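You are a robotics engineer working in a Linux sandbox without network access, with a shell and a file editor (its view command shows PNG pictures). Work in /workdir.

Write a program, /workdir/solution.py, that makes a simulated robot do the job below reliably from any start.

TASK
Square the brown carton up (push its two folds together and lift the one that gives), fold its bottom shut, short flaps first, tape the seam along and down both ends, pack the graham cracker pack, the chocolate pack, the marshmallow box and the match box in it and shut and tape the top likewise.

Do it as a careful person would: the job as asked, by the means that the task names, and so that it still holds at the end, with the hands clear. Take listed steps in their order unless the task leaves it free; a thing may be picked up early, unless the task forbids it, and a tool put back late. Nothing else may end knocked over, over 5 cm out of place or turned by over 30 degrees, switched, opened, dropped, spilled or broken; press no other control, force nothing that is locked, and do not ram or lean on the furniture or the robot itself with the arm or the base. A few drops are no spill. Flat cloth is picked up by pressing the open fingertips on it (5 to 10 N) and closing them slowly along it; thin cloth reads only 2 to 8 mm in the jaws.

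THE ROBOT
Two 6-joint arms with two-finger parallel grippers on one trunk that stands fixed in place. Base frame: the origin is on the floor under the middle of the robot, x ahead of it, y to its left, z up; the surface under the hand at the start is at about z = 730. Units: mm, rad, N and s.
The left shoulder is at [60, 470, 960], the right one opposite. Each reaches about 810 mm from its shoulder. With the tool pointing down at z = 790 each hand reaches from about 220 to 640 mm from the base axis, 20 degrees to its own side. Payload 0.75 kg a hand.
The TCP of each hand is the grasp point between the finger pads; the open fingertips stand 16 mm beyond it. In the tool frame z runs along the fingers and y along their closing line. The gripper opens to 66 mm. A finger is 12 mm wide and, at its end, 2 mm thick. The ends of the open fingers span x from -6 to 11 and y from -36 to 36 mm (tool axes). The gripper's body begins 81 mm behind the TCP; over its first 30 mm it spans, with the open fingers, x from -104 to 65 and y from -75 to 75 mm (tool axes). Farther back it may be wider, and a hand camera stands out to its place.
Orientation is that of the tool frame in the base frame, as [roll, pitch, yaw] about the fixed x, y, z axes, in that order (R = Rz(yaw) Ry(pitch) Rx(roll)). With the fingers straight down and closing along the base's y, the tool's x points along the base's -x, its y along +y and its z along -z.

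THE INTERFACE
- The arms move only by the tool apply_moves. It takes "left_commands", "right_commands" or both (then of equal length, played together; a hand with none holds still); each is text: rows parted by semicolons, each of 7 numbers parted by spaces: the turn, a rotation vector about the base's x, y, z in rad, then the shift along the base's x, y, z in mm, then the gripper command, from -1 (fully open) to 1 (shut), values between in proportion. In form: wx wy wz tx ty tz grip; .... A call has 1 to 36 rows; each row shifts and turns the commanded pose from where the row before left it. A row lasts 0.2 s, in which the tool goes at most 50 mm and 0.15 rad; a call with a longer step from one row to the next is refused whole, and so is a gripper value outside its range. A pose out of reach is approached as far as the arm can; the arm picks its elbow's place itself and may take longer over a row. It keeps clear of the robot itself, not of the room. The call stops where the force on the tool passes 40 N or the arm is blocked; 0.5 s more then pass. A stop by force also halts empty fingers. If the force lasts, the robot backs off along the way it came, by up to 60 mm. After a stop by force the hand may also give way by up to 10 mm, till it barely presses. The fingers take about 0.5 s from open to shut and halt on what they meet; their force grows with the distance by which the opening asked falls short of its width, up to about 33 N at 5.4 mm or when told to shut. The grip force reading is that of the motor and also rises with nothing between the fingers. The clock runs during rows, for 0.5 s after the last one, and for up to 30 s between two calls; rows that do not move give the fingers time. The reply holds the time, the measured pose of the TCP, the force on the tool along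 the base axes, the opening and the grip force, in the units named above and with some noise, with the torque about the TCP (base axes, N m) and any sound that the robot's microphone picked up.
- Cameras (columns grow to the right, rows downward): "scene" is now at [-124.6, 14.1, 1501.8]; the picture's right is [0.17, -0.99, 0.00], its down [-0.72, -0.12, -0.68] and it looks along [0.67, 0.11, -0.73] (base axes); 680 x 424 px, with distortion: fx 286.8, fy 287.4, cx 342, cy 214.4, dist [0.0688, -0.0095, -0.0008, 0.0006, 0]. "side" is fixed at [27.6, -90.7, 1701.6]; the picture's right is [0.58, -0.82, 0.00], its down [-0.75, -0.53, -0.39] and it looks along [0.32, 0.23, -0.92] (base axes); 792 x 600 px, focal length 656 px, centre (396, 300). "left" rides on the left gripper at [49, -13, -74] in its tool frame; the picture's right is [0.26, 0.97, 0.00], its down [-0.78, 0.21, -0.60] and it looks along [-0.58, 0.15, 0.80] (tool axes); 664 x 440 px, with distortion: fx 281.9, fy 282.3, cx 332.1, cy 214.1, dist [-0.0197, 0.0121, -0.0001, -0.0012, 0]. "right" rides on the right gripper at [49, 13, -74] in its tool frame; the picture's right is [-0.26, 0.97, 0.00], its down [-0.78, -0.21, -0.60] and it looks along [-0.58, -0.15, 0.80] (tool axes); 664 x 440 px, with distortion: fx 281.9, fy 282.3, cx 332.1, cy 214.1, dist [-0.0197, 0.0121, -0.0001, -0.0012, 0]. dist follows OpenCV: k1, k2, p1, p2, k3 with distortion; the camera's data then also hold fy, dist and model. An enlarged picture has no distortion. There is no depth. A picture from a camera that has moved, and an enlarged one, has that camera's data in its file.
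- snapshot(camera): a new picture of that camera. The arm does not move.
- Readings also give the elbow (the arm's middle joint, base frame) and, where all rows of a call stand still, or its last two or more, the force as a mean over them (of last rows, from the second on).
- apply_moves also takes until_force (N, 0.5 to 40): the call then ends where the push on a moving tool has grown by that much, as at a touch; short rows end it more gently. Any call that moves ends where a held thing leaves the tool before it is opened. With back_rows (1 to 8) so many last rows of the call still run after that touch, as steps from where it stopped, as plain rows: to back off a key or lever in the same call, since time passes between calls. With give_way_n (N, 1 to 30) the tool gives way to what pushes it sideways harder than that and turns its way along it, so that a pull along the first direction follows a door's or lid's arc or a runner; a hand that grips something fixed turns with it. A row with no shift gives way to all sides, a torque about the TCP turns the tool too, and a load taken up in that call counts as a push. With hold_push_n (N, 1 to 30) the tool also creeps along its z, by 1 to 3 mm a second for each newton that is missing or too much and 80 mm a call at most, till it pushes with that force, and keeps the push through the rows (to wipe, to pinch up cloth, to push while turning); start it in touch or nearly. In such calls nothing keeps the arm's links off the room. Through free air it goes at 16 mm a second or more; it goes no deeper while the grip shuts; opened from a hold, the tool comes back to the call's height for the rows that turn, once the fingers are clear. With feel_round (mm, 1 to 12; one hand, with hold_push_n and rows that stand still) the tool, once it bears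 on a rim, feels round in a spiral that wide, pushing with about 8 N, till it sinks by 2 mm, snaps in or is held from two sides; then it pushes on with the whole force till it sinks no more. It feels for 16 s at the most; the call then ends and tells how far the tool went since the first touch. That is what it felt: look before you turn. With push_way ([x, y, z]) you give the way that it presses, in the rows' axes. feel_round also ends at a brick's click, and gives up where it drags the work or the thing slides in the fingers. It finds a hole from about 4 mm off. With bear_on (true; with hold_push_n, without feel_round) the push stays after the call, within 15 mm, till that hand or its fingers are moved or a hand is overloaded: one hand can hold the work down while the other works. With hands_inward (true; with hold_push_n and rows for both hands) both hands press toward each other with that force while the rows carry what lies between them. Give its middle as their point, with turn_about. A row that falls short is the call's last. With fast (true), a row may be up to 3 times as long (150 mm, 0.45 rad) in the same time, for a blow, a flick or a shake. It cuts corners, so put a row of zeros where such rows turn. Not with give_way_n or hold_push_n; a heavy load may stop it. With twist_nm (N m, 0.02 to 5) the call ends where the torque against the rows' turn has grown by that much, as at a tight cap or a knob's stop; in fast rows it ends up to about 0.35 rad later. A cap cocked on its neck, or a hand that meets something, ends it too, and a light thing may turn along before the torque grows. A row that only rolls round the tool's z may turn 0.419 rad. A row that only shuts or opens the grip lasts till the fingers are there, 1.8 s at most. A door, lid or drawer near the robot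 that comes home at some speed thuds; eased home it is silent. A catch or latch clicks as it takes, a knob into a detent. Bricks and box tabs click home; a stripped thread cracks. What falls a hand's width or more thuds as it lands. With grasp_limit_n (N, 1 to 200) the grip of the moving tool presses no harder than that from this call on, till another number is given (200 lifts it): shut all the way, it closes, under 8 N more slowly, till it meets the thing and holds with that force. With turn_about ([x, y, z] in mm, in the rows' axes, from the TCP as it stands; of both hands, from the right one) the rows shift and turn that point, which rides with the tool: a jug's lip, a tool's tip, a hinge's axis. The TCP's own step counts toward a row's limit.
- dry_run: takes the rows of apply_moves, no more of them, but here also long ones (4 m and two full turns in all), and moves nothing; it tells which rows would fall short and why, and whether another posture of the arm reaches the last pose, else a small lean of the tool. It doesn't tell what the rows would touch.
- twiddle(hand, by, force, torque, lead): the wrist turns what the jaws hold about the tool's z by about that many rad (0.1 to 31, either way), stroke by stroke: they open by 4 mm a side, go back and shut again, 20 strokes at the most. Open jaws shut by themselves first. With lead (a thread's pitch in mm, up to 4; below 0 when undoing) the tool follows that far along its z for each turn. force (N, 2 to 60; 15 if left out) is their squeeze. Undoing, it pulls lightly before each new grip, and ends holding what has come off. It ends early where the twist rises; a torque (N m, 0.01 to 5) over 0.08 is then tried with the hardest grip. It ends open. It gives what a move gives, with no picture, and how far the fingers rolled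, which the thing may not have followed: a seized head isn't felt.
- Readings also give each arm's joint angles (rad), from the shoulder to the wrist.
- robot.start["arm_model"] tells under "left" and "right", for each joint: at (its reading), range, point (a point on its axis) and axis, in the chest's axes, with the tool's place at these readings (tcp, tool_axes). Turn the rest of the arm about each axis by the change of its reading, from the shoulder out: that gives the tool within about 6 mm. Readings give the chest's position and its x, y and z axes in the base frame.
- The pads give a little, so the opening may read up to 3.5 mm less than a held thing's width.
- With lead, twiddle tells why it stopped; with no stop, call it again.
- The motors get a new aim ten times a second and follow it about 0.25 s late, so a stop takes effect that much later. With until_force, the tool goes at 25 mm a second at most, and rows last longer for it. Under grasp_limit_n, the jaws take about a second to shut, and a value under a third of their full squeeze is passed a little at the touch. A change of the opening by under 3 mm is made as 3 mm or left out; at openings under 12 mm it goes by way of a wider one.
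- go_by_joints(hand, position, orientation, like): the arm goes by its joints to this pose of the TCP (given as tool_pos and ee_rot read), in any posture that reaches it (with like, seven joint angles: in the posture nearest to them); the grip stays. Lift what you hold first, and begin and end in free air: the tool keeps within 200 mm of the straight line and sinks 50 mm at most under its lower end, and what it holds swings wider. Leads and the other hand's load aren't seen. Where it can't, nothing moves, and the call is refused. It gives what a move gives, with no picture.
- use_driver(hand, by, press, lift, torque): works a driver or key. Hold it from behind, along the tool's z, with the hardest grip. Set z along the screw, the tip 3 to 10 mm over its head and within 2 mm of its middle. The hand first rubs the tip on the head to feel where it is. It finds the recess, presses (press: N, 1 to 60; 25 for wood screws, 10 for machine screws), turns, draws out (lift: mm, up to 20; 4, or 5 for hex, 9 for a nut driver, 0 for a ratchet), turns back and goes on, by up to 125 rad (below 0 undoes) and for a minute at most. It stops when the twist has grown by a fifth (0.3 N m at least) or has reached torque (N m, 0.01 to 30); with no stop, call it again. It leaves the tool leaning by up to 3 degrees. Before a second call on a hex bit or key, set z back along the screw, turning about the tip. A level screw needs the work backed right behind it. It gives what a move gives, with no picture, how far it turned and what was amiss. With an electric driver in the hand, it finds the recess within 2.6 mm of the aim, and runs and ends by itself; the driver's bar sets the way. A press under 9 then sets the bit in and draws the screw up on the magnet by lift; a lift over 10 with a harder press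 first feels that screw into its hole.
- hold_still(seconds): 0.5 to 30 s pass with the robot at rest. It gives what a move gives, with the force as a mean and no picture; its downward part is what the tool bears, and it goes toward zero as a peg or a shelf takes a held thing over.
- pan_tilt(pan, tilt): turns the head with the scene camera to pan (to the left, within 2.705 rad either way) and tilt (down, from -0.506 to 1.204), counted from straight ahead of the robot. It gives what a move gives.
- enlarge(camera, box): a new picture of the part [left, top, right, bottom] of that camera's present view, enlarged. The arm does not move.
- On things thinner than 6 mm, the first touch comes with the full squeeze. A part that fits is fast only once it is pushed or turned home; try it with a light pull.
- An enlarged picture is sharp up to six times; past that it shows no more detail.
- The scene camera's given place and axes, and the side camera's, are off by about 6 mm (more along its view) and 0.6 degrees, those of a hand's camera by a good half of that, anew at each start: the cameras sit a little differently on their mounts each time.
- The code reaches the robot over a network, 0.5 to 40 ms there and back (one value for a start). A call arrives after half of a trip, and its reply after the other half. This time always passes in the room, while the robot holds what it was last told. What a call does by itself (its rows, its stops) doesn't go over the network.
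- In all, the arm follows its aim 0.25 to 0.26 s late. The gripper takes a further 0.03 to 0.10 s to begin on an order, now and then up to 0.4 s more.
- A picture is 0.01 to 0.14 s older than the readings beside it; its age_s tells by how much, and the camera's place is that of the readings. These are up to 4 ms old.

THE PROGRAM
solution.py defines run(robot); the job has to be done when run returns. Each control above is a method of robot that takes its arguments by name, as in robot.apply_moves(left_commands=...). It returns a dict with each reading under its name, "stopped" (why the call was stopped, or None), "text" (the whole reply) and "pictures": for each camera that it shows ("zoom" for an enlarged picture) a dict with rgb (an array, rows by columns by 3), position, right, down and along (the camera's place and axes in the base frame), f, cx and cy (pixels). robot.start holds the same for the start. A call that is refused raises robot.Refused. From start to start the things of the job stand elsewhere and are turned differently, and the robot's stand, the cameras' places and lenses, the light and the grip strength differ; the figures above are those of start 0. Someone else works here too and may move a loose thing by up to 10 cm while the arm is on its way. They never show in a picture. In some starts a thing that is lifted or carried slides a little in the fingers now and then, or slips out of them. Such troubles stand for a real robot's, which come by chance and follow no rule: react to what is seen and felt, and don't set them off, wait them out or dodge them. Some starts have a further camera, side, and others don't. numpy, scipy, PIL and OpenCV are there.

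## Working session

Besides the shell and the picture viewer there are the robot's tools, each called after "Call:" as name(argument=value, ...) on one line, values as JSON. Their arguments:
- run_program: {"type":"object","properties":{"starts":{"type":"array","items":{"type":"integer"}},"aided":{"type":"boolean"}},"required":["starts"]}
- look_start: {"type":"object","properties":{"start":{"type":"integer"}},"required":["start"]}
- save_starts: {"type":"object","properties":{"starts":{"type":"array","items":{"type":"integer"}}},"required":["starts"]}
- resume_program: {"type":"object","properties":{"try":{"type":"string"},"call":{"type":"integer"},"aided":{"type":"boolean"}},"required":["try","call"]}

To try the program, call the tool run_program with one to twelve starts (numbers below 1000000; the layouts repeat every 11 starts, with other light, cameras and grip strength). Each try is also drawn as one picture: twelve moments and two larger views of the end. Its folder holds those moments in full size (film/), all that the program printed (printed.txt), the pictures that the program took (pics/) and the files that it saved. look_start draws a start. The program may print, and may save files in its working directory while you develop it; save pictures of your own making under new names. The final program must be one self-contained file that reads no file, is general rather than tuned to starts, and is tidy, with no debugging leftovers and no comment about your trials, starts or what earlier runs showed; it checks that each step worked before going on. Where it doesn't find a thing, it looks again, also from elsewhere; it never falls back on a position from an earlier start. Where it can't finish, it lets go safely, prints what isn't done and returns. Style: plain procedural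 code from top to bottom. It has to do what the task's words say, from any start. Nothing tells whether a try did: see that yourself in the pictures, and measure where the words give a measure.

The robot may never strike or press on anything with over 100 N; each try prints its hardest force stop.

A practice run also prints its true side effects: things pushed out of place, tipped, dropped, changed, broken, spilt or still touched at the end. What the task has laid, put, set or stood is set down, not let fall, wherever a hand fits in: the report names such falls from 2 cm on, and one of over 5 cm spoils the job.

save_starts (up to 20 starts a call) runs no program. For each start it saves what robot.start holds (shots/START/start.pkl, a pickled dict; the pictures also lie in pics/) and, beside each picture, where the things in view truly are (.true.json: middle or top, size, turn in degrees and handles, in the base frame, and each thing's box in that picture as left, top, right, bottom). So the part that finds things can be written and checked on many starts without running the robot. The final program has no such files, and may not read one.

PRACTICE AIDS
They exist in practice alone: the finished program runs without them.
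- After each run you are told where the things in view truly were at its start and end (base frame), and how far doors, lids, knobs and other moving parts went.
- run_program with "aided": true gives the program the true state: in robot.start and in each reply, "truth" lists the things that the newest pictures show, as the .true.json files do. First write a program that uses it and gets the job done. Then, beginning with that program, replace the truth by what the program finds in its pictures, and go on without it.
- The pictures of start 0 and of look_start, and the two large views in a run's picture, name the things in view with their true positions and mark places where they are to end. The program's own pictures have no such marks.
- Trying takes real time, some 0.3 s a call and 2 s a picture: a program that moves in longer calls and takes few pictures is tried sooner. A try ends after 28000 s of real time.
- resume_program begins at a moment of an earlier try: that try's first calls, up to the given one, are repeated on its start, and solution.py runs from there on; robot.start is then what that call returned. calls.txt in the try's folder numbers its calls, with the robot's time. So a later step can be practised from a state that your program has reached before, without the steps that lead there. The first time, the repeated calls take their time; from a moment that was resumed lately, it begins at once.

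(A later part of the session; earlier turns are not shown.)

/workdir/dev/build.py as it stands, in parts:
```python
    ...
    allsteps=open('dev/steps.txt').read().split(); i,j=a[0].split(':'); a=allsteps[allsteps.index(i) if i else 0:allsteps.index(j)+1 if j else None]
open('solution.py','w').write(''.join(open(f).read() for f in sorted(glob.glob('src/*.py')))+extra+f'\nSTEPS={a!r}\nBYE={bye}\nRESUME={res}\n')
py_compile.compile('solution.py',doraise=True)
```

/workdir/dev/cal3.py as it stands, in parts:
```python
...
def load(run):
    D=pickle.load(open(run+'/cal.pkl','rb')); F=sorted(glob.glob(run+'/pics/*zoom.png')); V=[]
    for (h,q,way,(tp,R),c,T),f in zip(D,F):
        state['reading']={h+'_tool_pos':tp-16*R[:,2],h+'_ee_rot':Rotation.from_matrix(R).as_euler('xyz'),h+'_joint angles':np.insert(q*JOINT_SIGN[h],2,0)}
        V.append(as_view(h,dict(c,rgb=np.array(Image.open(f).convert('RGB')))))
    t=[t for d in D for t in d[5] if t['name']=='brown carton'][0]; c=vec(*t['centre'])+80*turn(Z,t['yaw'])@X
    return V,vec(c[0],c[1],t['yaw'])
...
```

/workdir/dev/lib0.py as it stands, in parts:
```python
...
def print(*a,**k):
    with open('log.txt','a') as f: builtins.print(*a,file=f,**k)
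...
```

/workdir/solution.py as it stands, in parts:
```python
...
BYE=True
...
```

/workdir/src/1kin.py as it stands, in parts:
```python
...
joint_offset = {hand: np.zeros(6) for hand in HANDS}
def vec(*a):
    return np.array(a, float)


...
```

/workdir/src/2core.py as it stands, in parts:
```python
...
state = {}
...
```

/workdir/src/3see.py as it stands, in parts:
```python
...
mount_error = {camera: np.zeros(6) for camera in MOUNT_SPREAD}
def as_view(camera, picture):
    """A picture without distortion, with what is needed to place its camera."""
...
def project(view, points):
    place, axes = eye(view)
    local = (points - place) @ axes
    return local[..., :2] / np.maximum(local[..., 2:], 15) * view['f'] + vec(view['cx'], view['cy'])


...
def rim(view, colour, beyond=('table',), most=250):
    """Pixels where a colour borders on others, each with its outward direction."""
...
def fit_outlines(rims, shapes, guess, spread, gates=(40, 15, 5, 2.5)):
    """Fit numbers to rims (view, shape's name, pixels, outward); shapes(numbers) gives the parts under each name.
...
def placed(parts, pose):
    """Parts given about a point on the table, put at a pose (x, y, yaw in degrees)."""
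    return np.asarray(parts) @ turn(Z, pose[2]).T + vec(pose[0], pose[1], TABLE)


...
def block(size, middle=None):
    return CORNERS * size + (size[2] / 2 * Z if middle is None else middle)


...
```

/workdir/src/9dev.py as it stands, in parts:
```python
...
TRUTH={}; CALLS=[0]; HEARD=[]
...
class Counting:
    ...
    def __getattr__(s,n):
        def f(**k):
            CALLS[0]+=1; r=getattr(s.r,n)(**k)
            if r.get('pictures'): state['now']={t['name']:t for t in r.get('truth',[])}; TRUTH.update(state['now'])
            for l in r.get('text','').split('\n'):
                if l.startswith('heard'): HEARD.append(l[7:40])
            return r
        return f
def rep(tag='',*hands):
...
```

```bash
cd /workdir && cat dev/sq2.py dev/last.sh dev/mont.py; cat runs/083_start0/log.txt; python3 dev/mont.py pics/m.png 3 0.8 runs/083_start0/pics/07[1346]_zoom.png runs/083_start0/pics/078_zoom.png runs/083_start0/pics/082_zoom.png runs/083_start9/pics/07*_zoom.png
```

```text
def square2():
    C,e,n=carton(); L=C-115*e; F=C+275*e
    RL=edge_frame(e,18); RR=near('right',F+30*Z,leaning(-e,25),e); oR=-33*RR[:,1]*np.sign(RR[:,1]@e)
    jaws(0,66)
    swing(left=(L-13*e+130*Z,RL),right=(F+oR+16*e+130*Z,RR)); move(left=(L-13*e+12*Z,RL),right=(F+oR+16*e+12*Z,RR)); settle(*HANDS)
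    table_touch(*HANDS); zr=tip('right')[2]-oR[2]
    go('right',(F+oR+12*e+(zr-TABLE+10)*Z,RR),step=5); settle('right',within=0.6)
    for k in range(12):
        shift('right',-2.5*e)
        if (tip('right')-aim('right')[0])@e>3.5: break
    P0=tip('right'); log('contact',P0-oR,zr); H=P0-160*e-5.6*Z
    def arc(th,s): a=np.radians(th); return H+(160-s)*(np.cos(a)*e+np.sin(a)*Z)
    pl=aim('left')[0]
    move(left=[(pl+9*e,RL),(pl+16*e,RL)],right=[(arc(4,12),RR),(arc(8,22),RR)],step=3)
    move(left=[(pl+15*e,RL),(pl+12*e,RL)],right=[(arc(14,20),RR),(arc(22,16),RR)],step=4); rep('right'); rep('left'); log(ang())
    RL2=edge_frame(e,26)
    move(left=(pl+3*Z+6*e,RL2),right=(arc(30,12),RR),step=10); rep('left')
    go('right',[(arc(th,s),RR) for th,s in ((40,11),(50,10),(60,9),(70,7),(77,6))],step=8); rep('right'); rep('left'); dlook(tag='77')
    pl,RL=aim('left'); go('left',[(pl-6*e+5*Z,RL),(pl+60*Z-25*e,RL)],step=6); go('left',(pl+230*Z-160*e,RL),step=25); dlook(tag='left away')
    go('right',[(arc(th,6),RR) for th in (85,95,105,113,121)],step=8); rep('right'); dlook(tag='121')
    p=arc(124,0); p[2]=H[2]+113-6; go('right',(p,RR),step=6); rep('right'); dlook(tag='135')
    state['robot'].hold_still(seconds=9); shift('right',120*Z,25); dlook(tag='rest')
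#!/bin/bash
# usage: last.sh cols scale pattern ; env W N M R A(=first picture number)
cd /workdir; R=${R:-$(ls -d runs/* | sort | tail -1)}; echo $R
cat $R/log.txt 2>/dev/null | cut -c1-${W:-170} | tail -${N:-200}
F=$(ls $R/pics/*.png 2>/dev/null | grep -v /000_ | awk -F/ -v a=${A:-0} '{split($NF,x,"_"); if (x[1]+0>=a) print}' | grep -E "${3:-zoom}" | tail -${M:-24}); [ -n "$F" ] && python3 dev/mont.py pics/m.png ${1:-3} ${2:-0.7} $F; true
import sys,glob,os
from PIL import Image, ImageDraw
# usage: mont.py out cols scale files...
out,cols,scale=sys.argv[1],int(sys.argv[2]),float(sys.argv[3]); fs=sys.argv[4:]
ims=[Image.open(f).convert('RGB') for f in fs]
ims=[i.resize((int(i.width*scale),int(i.height*scale)),Image.LANCZOS) if scale!=1 else i for i in ims]
w=max(i.width for i in ims);h=max(i.height for i in ims)
W=Image.new('RGB',(w*cols,h*((len(ims)+cols-1)//cols)))
for k,(i,f) in enumerate(zip(ims,fs)):
    ImageDraw.Draw(i).text((3,3),os.path.basename(f),fill=(255,255,0)); W.paste(i,(w*(k%cols),h*(k//cols)))
W.save(out)
== survey call 2 t 1.5
calibrated 21 2270 flat [395.9  90.4 -94. ] offsets [-0.3  0.7 -0.3  3.   0.5 -2.7  0.7  0.4 -0.6  0.3 -1.4  0.9] scene [-2.2 -0.1 -3.5] [ 0.  -0.5  0.2]
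== touches call 55 t 110.1
flat [394.9  90.3 -93.6] true [392.   85.7 730. ] ([384.0, -29.0, 732.0], -94.0, 0)
left 25 [ 5.5  4.3  2.2 -0.5 -0.5 -0.6 -0.6 -0.5]
left 45 [6.7 3.9 1.9 0.7 0.6 1.  0.5 0.8]
right 0 [ 5.7  2.8  1.2 -0.4 -2.6 -2.7 -2.8 -2.7]
right 25 [ 7.1  4.7  2.5  1.  -0.6 -0.9 -1.1 -1.2]
right 25 [ 4.4  1.5  0.8 -1.3 -1.1 -1.3 -1.4 -1.5]
right 45 [ 5.3  3.8  2.4  0.3 -0.1 -0.2 -0.2 -0.3]
== end call 151 t 233.7
   STOP stopped in row 15 (right hand): the force on the tool passed its limit at 57 N (the readings are from after the stop); the commanded pose is now the measured one
```

View /workdir/pics/lay.png

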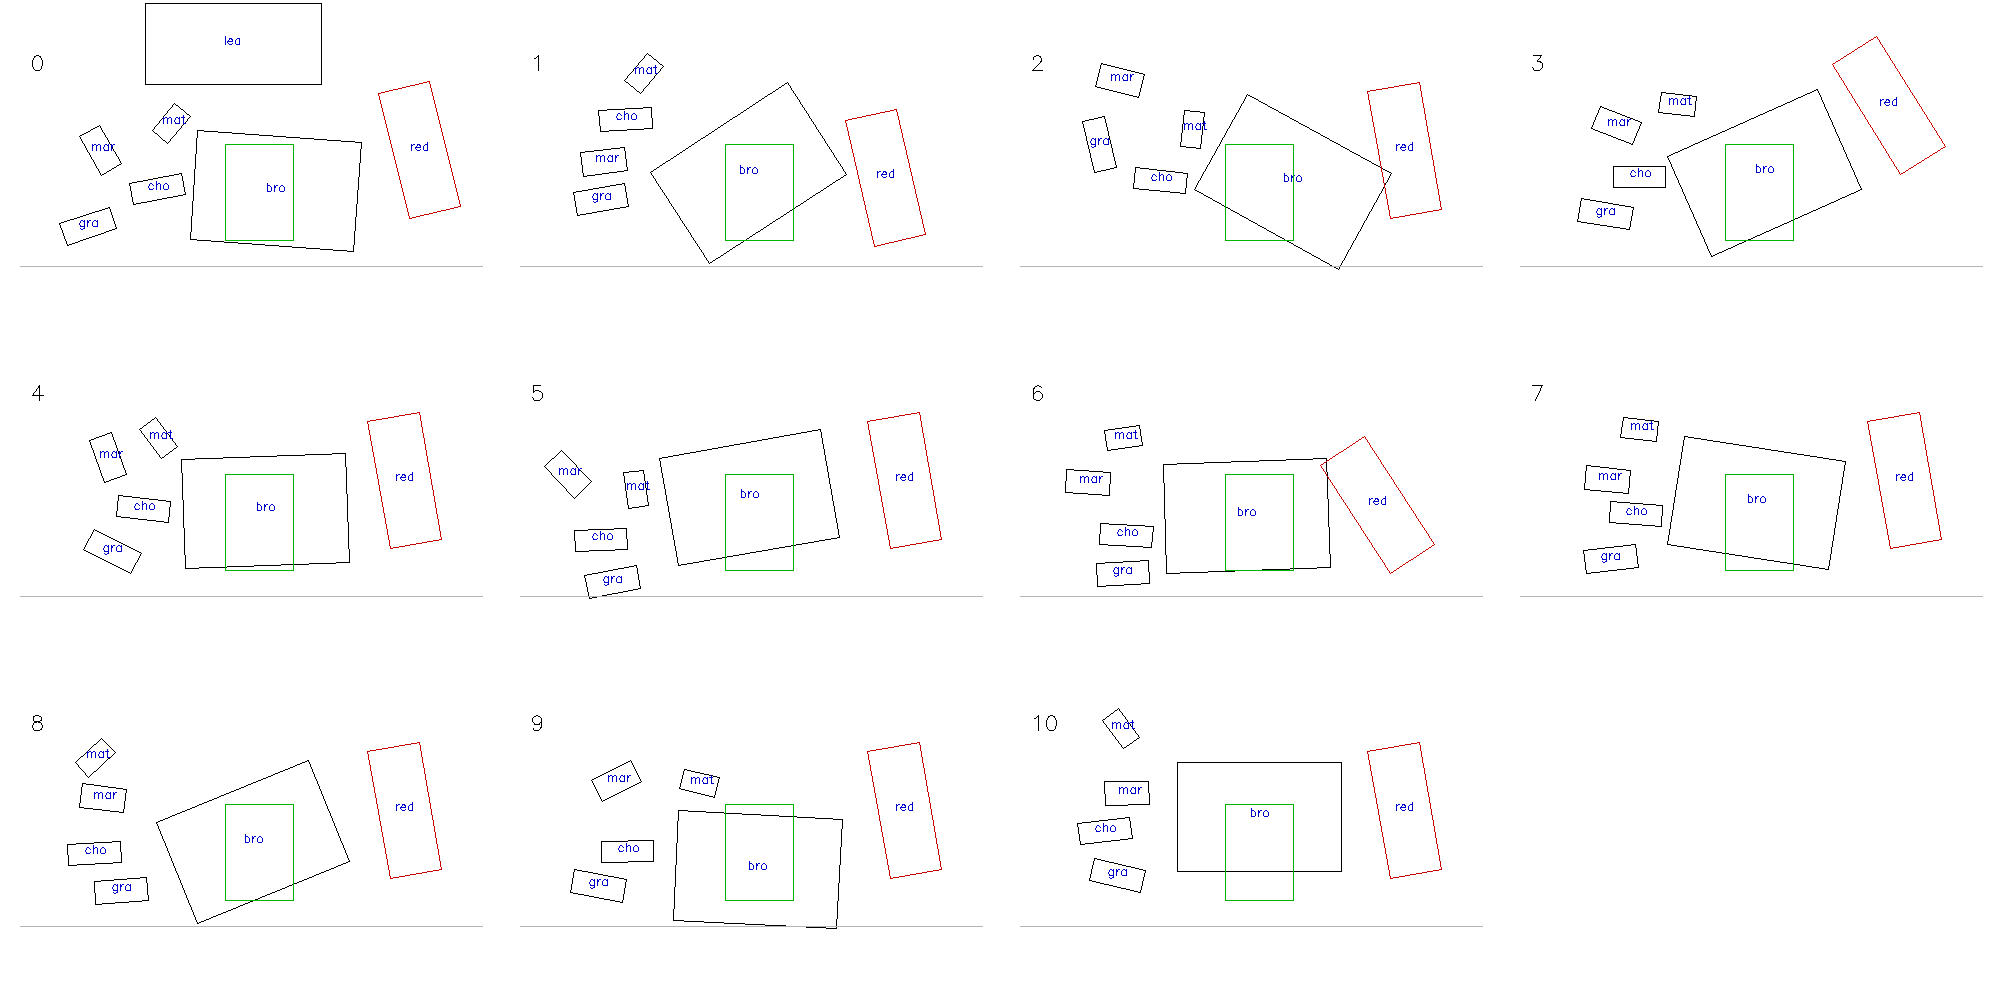

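View /workdir/pics/m.png

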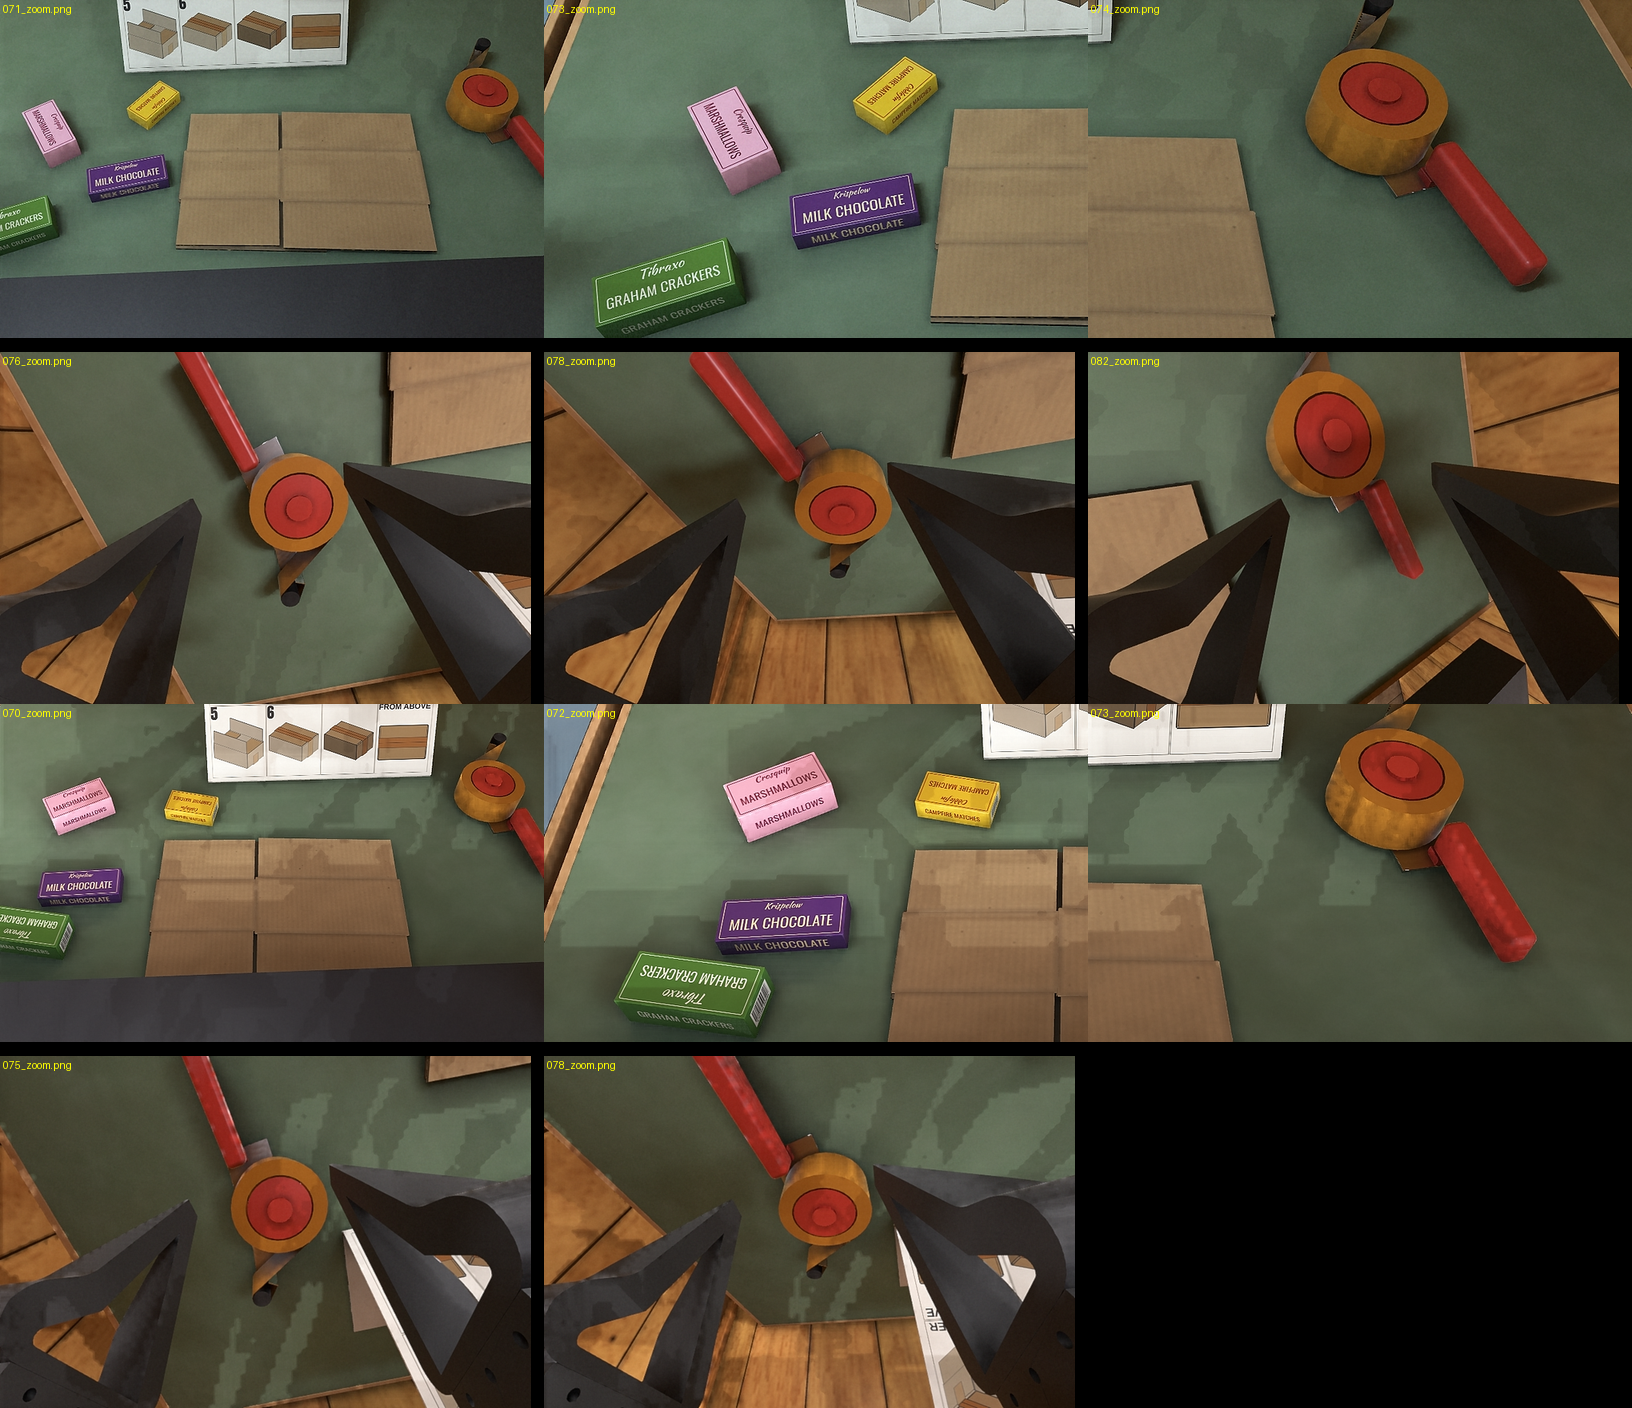

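```bash
cd /workdir && cat runs/083_start0/pics/074_zoom.json | head -c 900; echo; grep -n "" runs/083_start0/calls.txt | sed -n '72,76p' | cut -c1-200; python3 - <<'E'
import pickle
for s in (0,9):
    T=pickle.load(open(f'runs/083_start{s}/cp_touches.pkl','rb'))[4]
    for n,t in T.items():
        if 'carton' not in n: print(s,n,{k:v for k,v in t.items() if k!='name'})
print([ (n,{k:v for k,v in t.items() if k!='name'}) for n,t in T.items() if 'carton' in n][:4], [n for n in T if 'carton' in n])
E
```

```text
{"position": [-127.9, -3.2, 1495.4], "right": [-0.0407, -0.9992, 0.0], "down": [-0.7826, 0.0319, -0.6217], "along": [0.6212, -0.0253, -0.7832], "f": 1387.2, "cx": -215.6, "cy": 223.0, "age_s": 0.041}
72:72 151.5 s apply_moves
73:73 152.2 s apply_moves
74:74 152.9 s apply_moves
75:75 153.7 s apply_moves
76:76 154.4 s apply_moves
0 graham cracker pack {'centre': [295.0, 337.0, 750.0], 'size': [125.0, 55.0, 40.0], 'yaw': -72.0, 'tilt': 0, 'foot_top_z': [730.0, 770.0]}
0 chocolate pack {'centre': [383.0, 172.0, 743.0], 'size': [125.0, 50.0, 26.0], 'yaw': -79.0, 'tilt': 0, 'foot_top_z': [730.0, 756.0]}
0 marshmallow box {'centre': [476.0, 308.0, 751.0], 'size': [105.0, 56.0, 42.0], 'yaw': -150.0, 'tilt': 0, 'foot_top_z': [730.0, 772.0]}
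0 match box {'centre': [539.0, 140.0, 743.0], 'size': [85.0, 48.0, 26.0], 'yaw': 140.0, 'tilt': 0, 'foot_top_z': [730.0, 756.0]}
0 leaflet {'centre': [728.0, -8.0, 863.0], 'size': [420.0, 193.0, 265.0], 'yaw': -90.0, 'tilt': 0, 'foot_top_z': [730.0, 995.0]}
0 red tape gun {'centre': [476.0, -451.0, 759.0], 'size': [307.0, 125.0, 58.0], 'yaw': 14.0, 'tilt': 0, 'foot_top_z': [730.0, 788.0], 'handles': [[389.0, -491.0, 759.0]]}
9 graham cracker pack {'centre': [296.0, 313.0, 750.0], 'size': [125.0, 55.0, 40.0], 'yaw': 79.0, 'tilt': 0, 'foot_top_z': [730.0, 770.0]}
9 chocolate pack {'centre': [377.0, 244.0, 743.0], 'size': [125.0, 50.0, 26.0], 'yaw': -89.0, 'tilt': 0, 'foot_top_z': [730.0, 756.0]}
9 marshmallow box {'centre': [545.0, 270.0, 751.0], 'size': [105.0, 56.0, 42.0], 'yaw': -63.0, 'tilt': 0, 'foot_top_z': [730.0, 772.0]}
9 match box {'centre': [540.0, 73.0, 743.0], 'size': [85.0, 48.0, 26.0], 'yaw': 76.0, 'tilt': 0, 'foot_top_z': [730.0, 756.0]}
9 red tape gun {'centre': [511.0, -470.0, 759.0], 'size': [307.0, 125.0, 58.0], 'yaw': 7.0, 'tilt': 0, 'foot_top_z': [730.0, 788.0], 'handles': [[420.0, -498.0, 759.0]]}
9 leaflet {'centre': [708.0, -164.0, 863.0], 'size': [420.0, 193.0, 265.0], 'yaw': -90.0, 'tilt': 0, 'foot_top_z': [730.0, 995.0]}
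[('brown carton', {'centre': [338.0, 14.0, 732.0], 'size': [230.0, 101.0, 4.0], 'yaw': -93.0, 'tilt': 0, 'foot_top_z': [730.0, 733.0]}), ('brown carton inside', {'top': [294.0, 17.0, 813.0], 'size': [218.0, 148.0], 'yaw': -93.0}), ('brown carton left bottom flap', {'centre': [253.0, 54.0, 738.0], 'handles': [[219.0, 31.0, 739.0]], 'moves': 'turns', 'axis': [-0.06, -1.0, 0.03], 'pivot': [294.0, 52.0, 738.0], 'now': 0.0, 'shut_open': [90.0, 0.0]}), ('brown carton front bottom flap', {'centre': [247.0, 19.0, 732.0], 'handles': [[217.0, 59.0, 732.0]], 'moves': 'turns', 'axis': [0.06, 1.0, 0.0], 'pivot': [288.0, 17.0, 732.0], 'now': 0.0, 'shut_open': [90.0, 0.0]})] ['brown carton', 'brown carton inside', 'brown carton left bottom flap', 'brown carton front bottom flap', 'brown carton left wall', 'brown carton back wall', 'brown carton back bottom flap', 'brown carton left top flap', 'brown carton front top flap', 'brown carton back top flap', 'brown carton right top flap', 'brown carton right wall']
```

```bash
cd /workdir && python3 - <<'E'
import re
s=open('src/9dev.py').read()
s=s.replace("""            if r.get('pictures'): state['now']={t['name']:t for t in r.get('truth',[])}; TRUTH.update(state['now'])
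""","""            if r.get('pictures'):
                state['now']={t['name']:t for t in r.get('truth',[])}; TRUTH.update(state['now'])
                rd={k:v for k,v in state['reading'].items() if k not in('pictures','text','truth')}
                with open('views.pkl','ab') as f: pickle.dump((CALLS[0],k.get('camera'),rd,state['now'],dict(joint_offset),dict(mount_error),state.get('held')),f)
""")
a=s.index("    if BYE:")
s=s[:a]+"    if BYE: robot.pan_tilt(pan=2.6,tilt=-0.4)\n"
open('src/9dev.py','w').write(s)
E
cat > dev/off.py <<'E'
# offline access to the pictures of runs
import glob,json,pickle,os,sys,numpy as np
from PIL import Image
os.chdir('/workdir')
exec(''.join(open(f).read() for f in sorted(glob.glob('src/*.py'))))
def note(*a): print(*[round(float(x),1) if isinstance(x,(float,np.floating)) else x for x in a])
def rundir(run): return sorted(glob.glob(f'runs/{run}*'))[0]
def index(run):
    out={}; f=rundir(run)+'/views.pkl'
    if os.path.exists(f):
        with open(f,'rb') as h:
            try:
                while True: r=pickle.load(h); out[r[0]]=r
            except EOFError: pass
    return out
def cal(run,cp):
    _,d,jo,me,T=pickle.load(open(f'{rundir(run)}/cp_{cp}.pkl','rb')); joint_offset.update(jo); mount_error.update(me); state.update(d); return T
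def load(run,call,camera='scene'):
    f=glob.glob(f'{rundir(run)}/pics/{call:03d}_*.png')[0]; p=json.load(open(f[:-3]+'json')); p['rgb']=np.array(Image.open(f).convert('RGB'))
    r=index(run).get(call)
    if r: camera=r[1]; state['reading']=r[2]; state['now']=r[3]; TRUTH.update(r[3]); joint_offset.update(r[4]); mount_error.update(r[5]); state['held']=r[6]
    return as_view(camera,p)
def draw(view,parts=(),rims=(),text=''):
    im=view['rgb'].copy()
    for part in parts:
        fl=project(view,np.asarray(part)).astype(np.float32); cv2.polylines(im,[np.round((cv2.convexHull(fl)-.5)*8).astype(np.int32)],True,(0,255,255),1,cv2.LINE_AA,3)
    for px in rims:
        for x,y in px: cv2.circle(im,(int(x),int(y)),1,(255,0,255),-1)
    cv2.putText(im,str(text),(4,14),0,.45,(255,255,0),1); return im
def sheet(ims,cols=3,scale=.8,out='pics/m.png'):
    ims=[cv2.resize(i,None,fx=scale,fy=scale,interpolation=cv2.INTER_AREA) for i in ims]; h=max(i.shape[0] for i in ims); w=max(i.shape[1] for i in ims)
    W=np.zeros((h*((len(ims)+cols-1)//cols),w*cols,3),np.uint8)
    for k,i in enumerate(ims): W[h*(k//cols):h*(k//cols)+i.shape[0],w*(k%cols):w*(k%cols)+i.shape[1]]=i
    Image.fromarray(W).save(out)
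E
cat > dev/t1.py <<'E'
exec(open('/workdir/dev/off.py').read())
def disc(x,y,r,z0,z1): return [[x+r*np.cos(a),y+r*np.sin(a),z] for a in np.linspace(0,2*np.pi,20,endpoint=False) for z in (z0,z1)]
ims=[]
for run,call in (('083_start0',74),('083_start9',73)):
    T=cal(run,'touches'); v=load(run,call); t=T['red tape gun']; pose=np.r_[t['centre'][:2],t['yaw']]
    def shapes(n):
        return {'roll':placed([disc(34.5,7.5,n[3],n[4],n[5])],n),'hub':placed([disc(34.5,7.5,n[6],n[5]-1,n[5])],n),'handle':placed([block(vec(n[7],n[8],n[9]),vec(n[10],-18,29))],n)}
    rims=[(v,'roll',*rim(v,'roll')),(v,'handle',*rim(v,'red')),(v,'hub',*rim(v,'red',('roll',)))]
    n,d,c=fit_outlines(rims,shapes,np.r_[pose,55,5,54,37,119,22,34,-94],(5,5,2,3,3,3,3,5,3,3,3))
    print(pose,n,d,c); s=shapes(n); ims.append(draw(v,[*s['roll'],*s['hub'],*s['handle']],[r[2] for r in rims]))
sheet(ims,2,1)
E
python3 -W ignore dev/t1.py
```

```text
[ 476. -451.   14.] [ 483.4 -444.1   14.4   53.7    5.8   52.3   36.8  120.    17.5   30.4  -94. ] [0.9 0.5 0.4 0.4 1.4 1.1 0.3 2.9 1.7 2.1 1.6] 503
[ 511. -470.    7.] [ 514.5 -464.8    7.3   53.7    5.8   53.1   36.7  119.5   18.3   30.9  -93.9] [1.1 0.6 0.4 0.5 1.4 1.2 0.3 2.7 1.2 1.5 1.6] 502
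```

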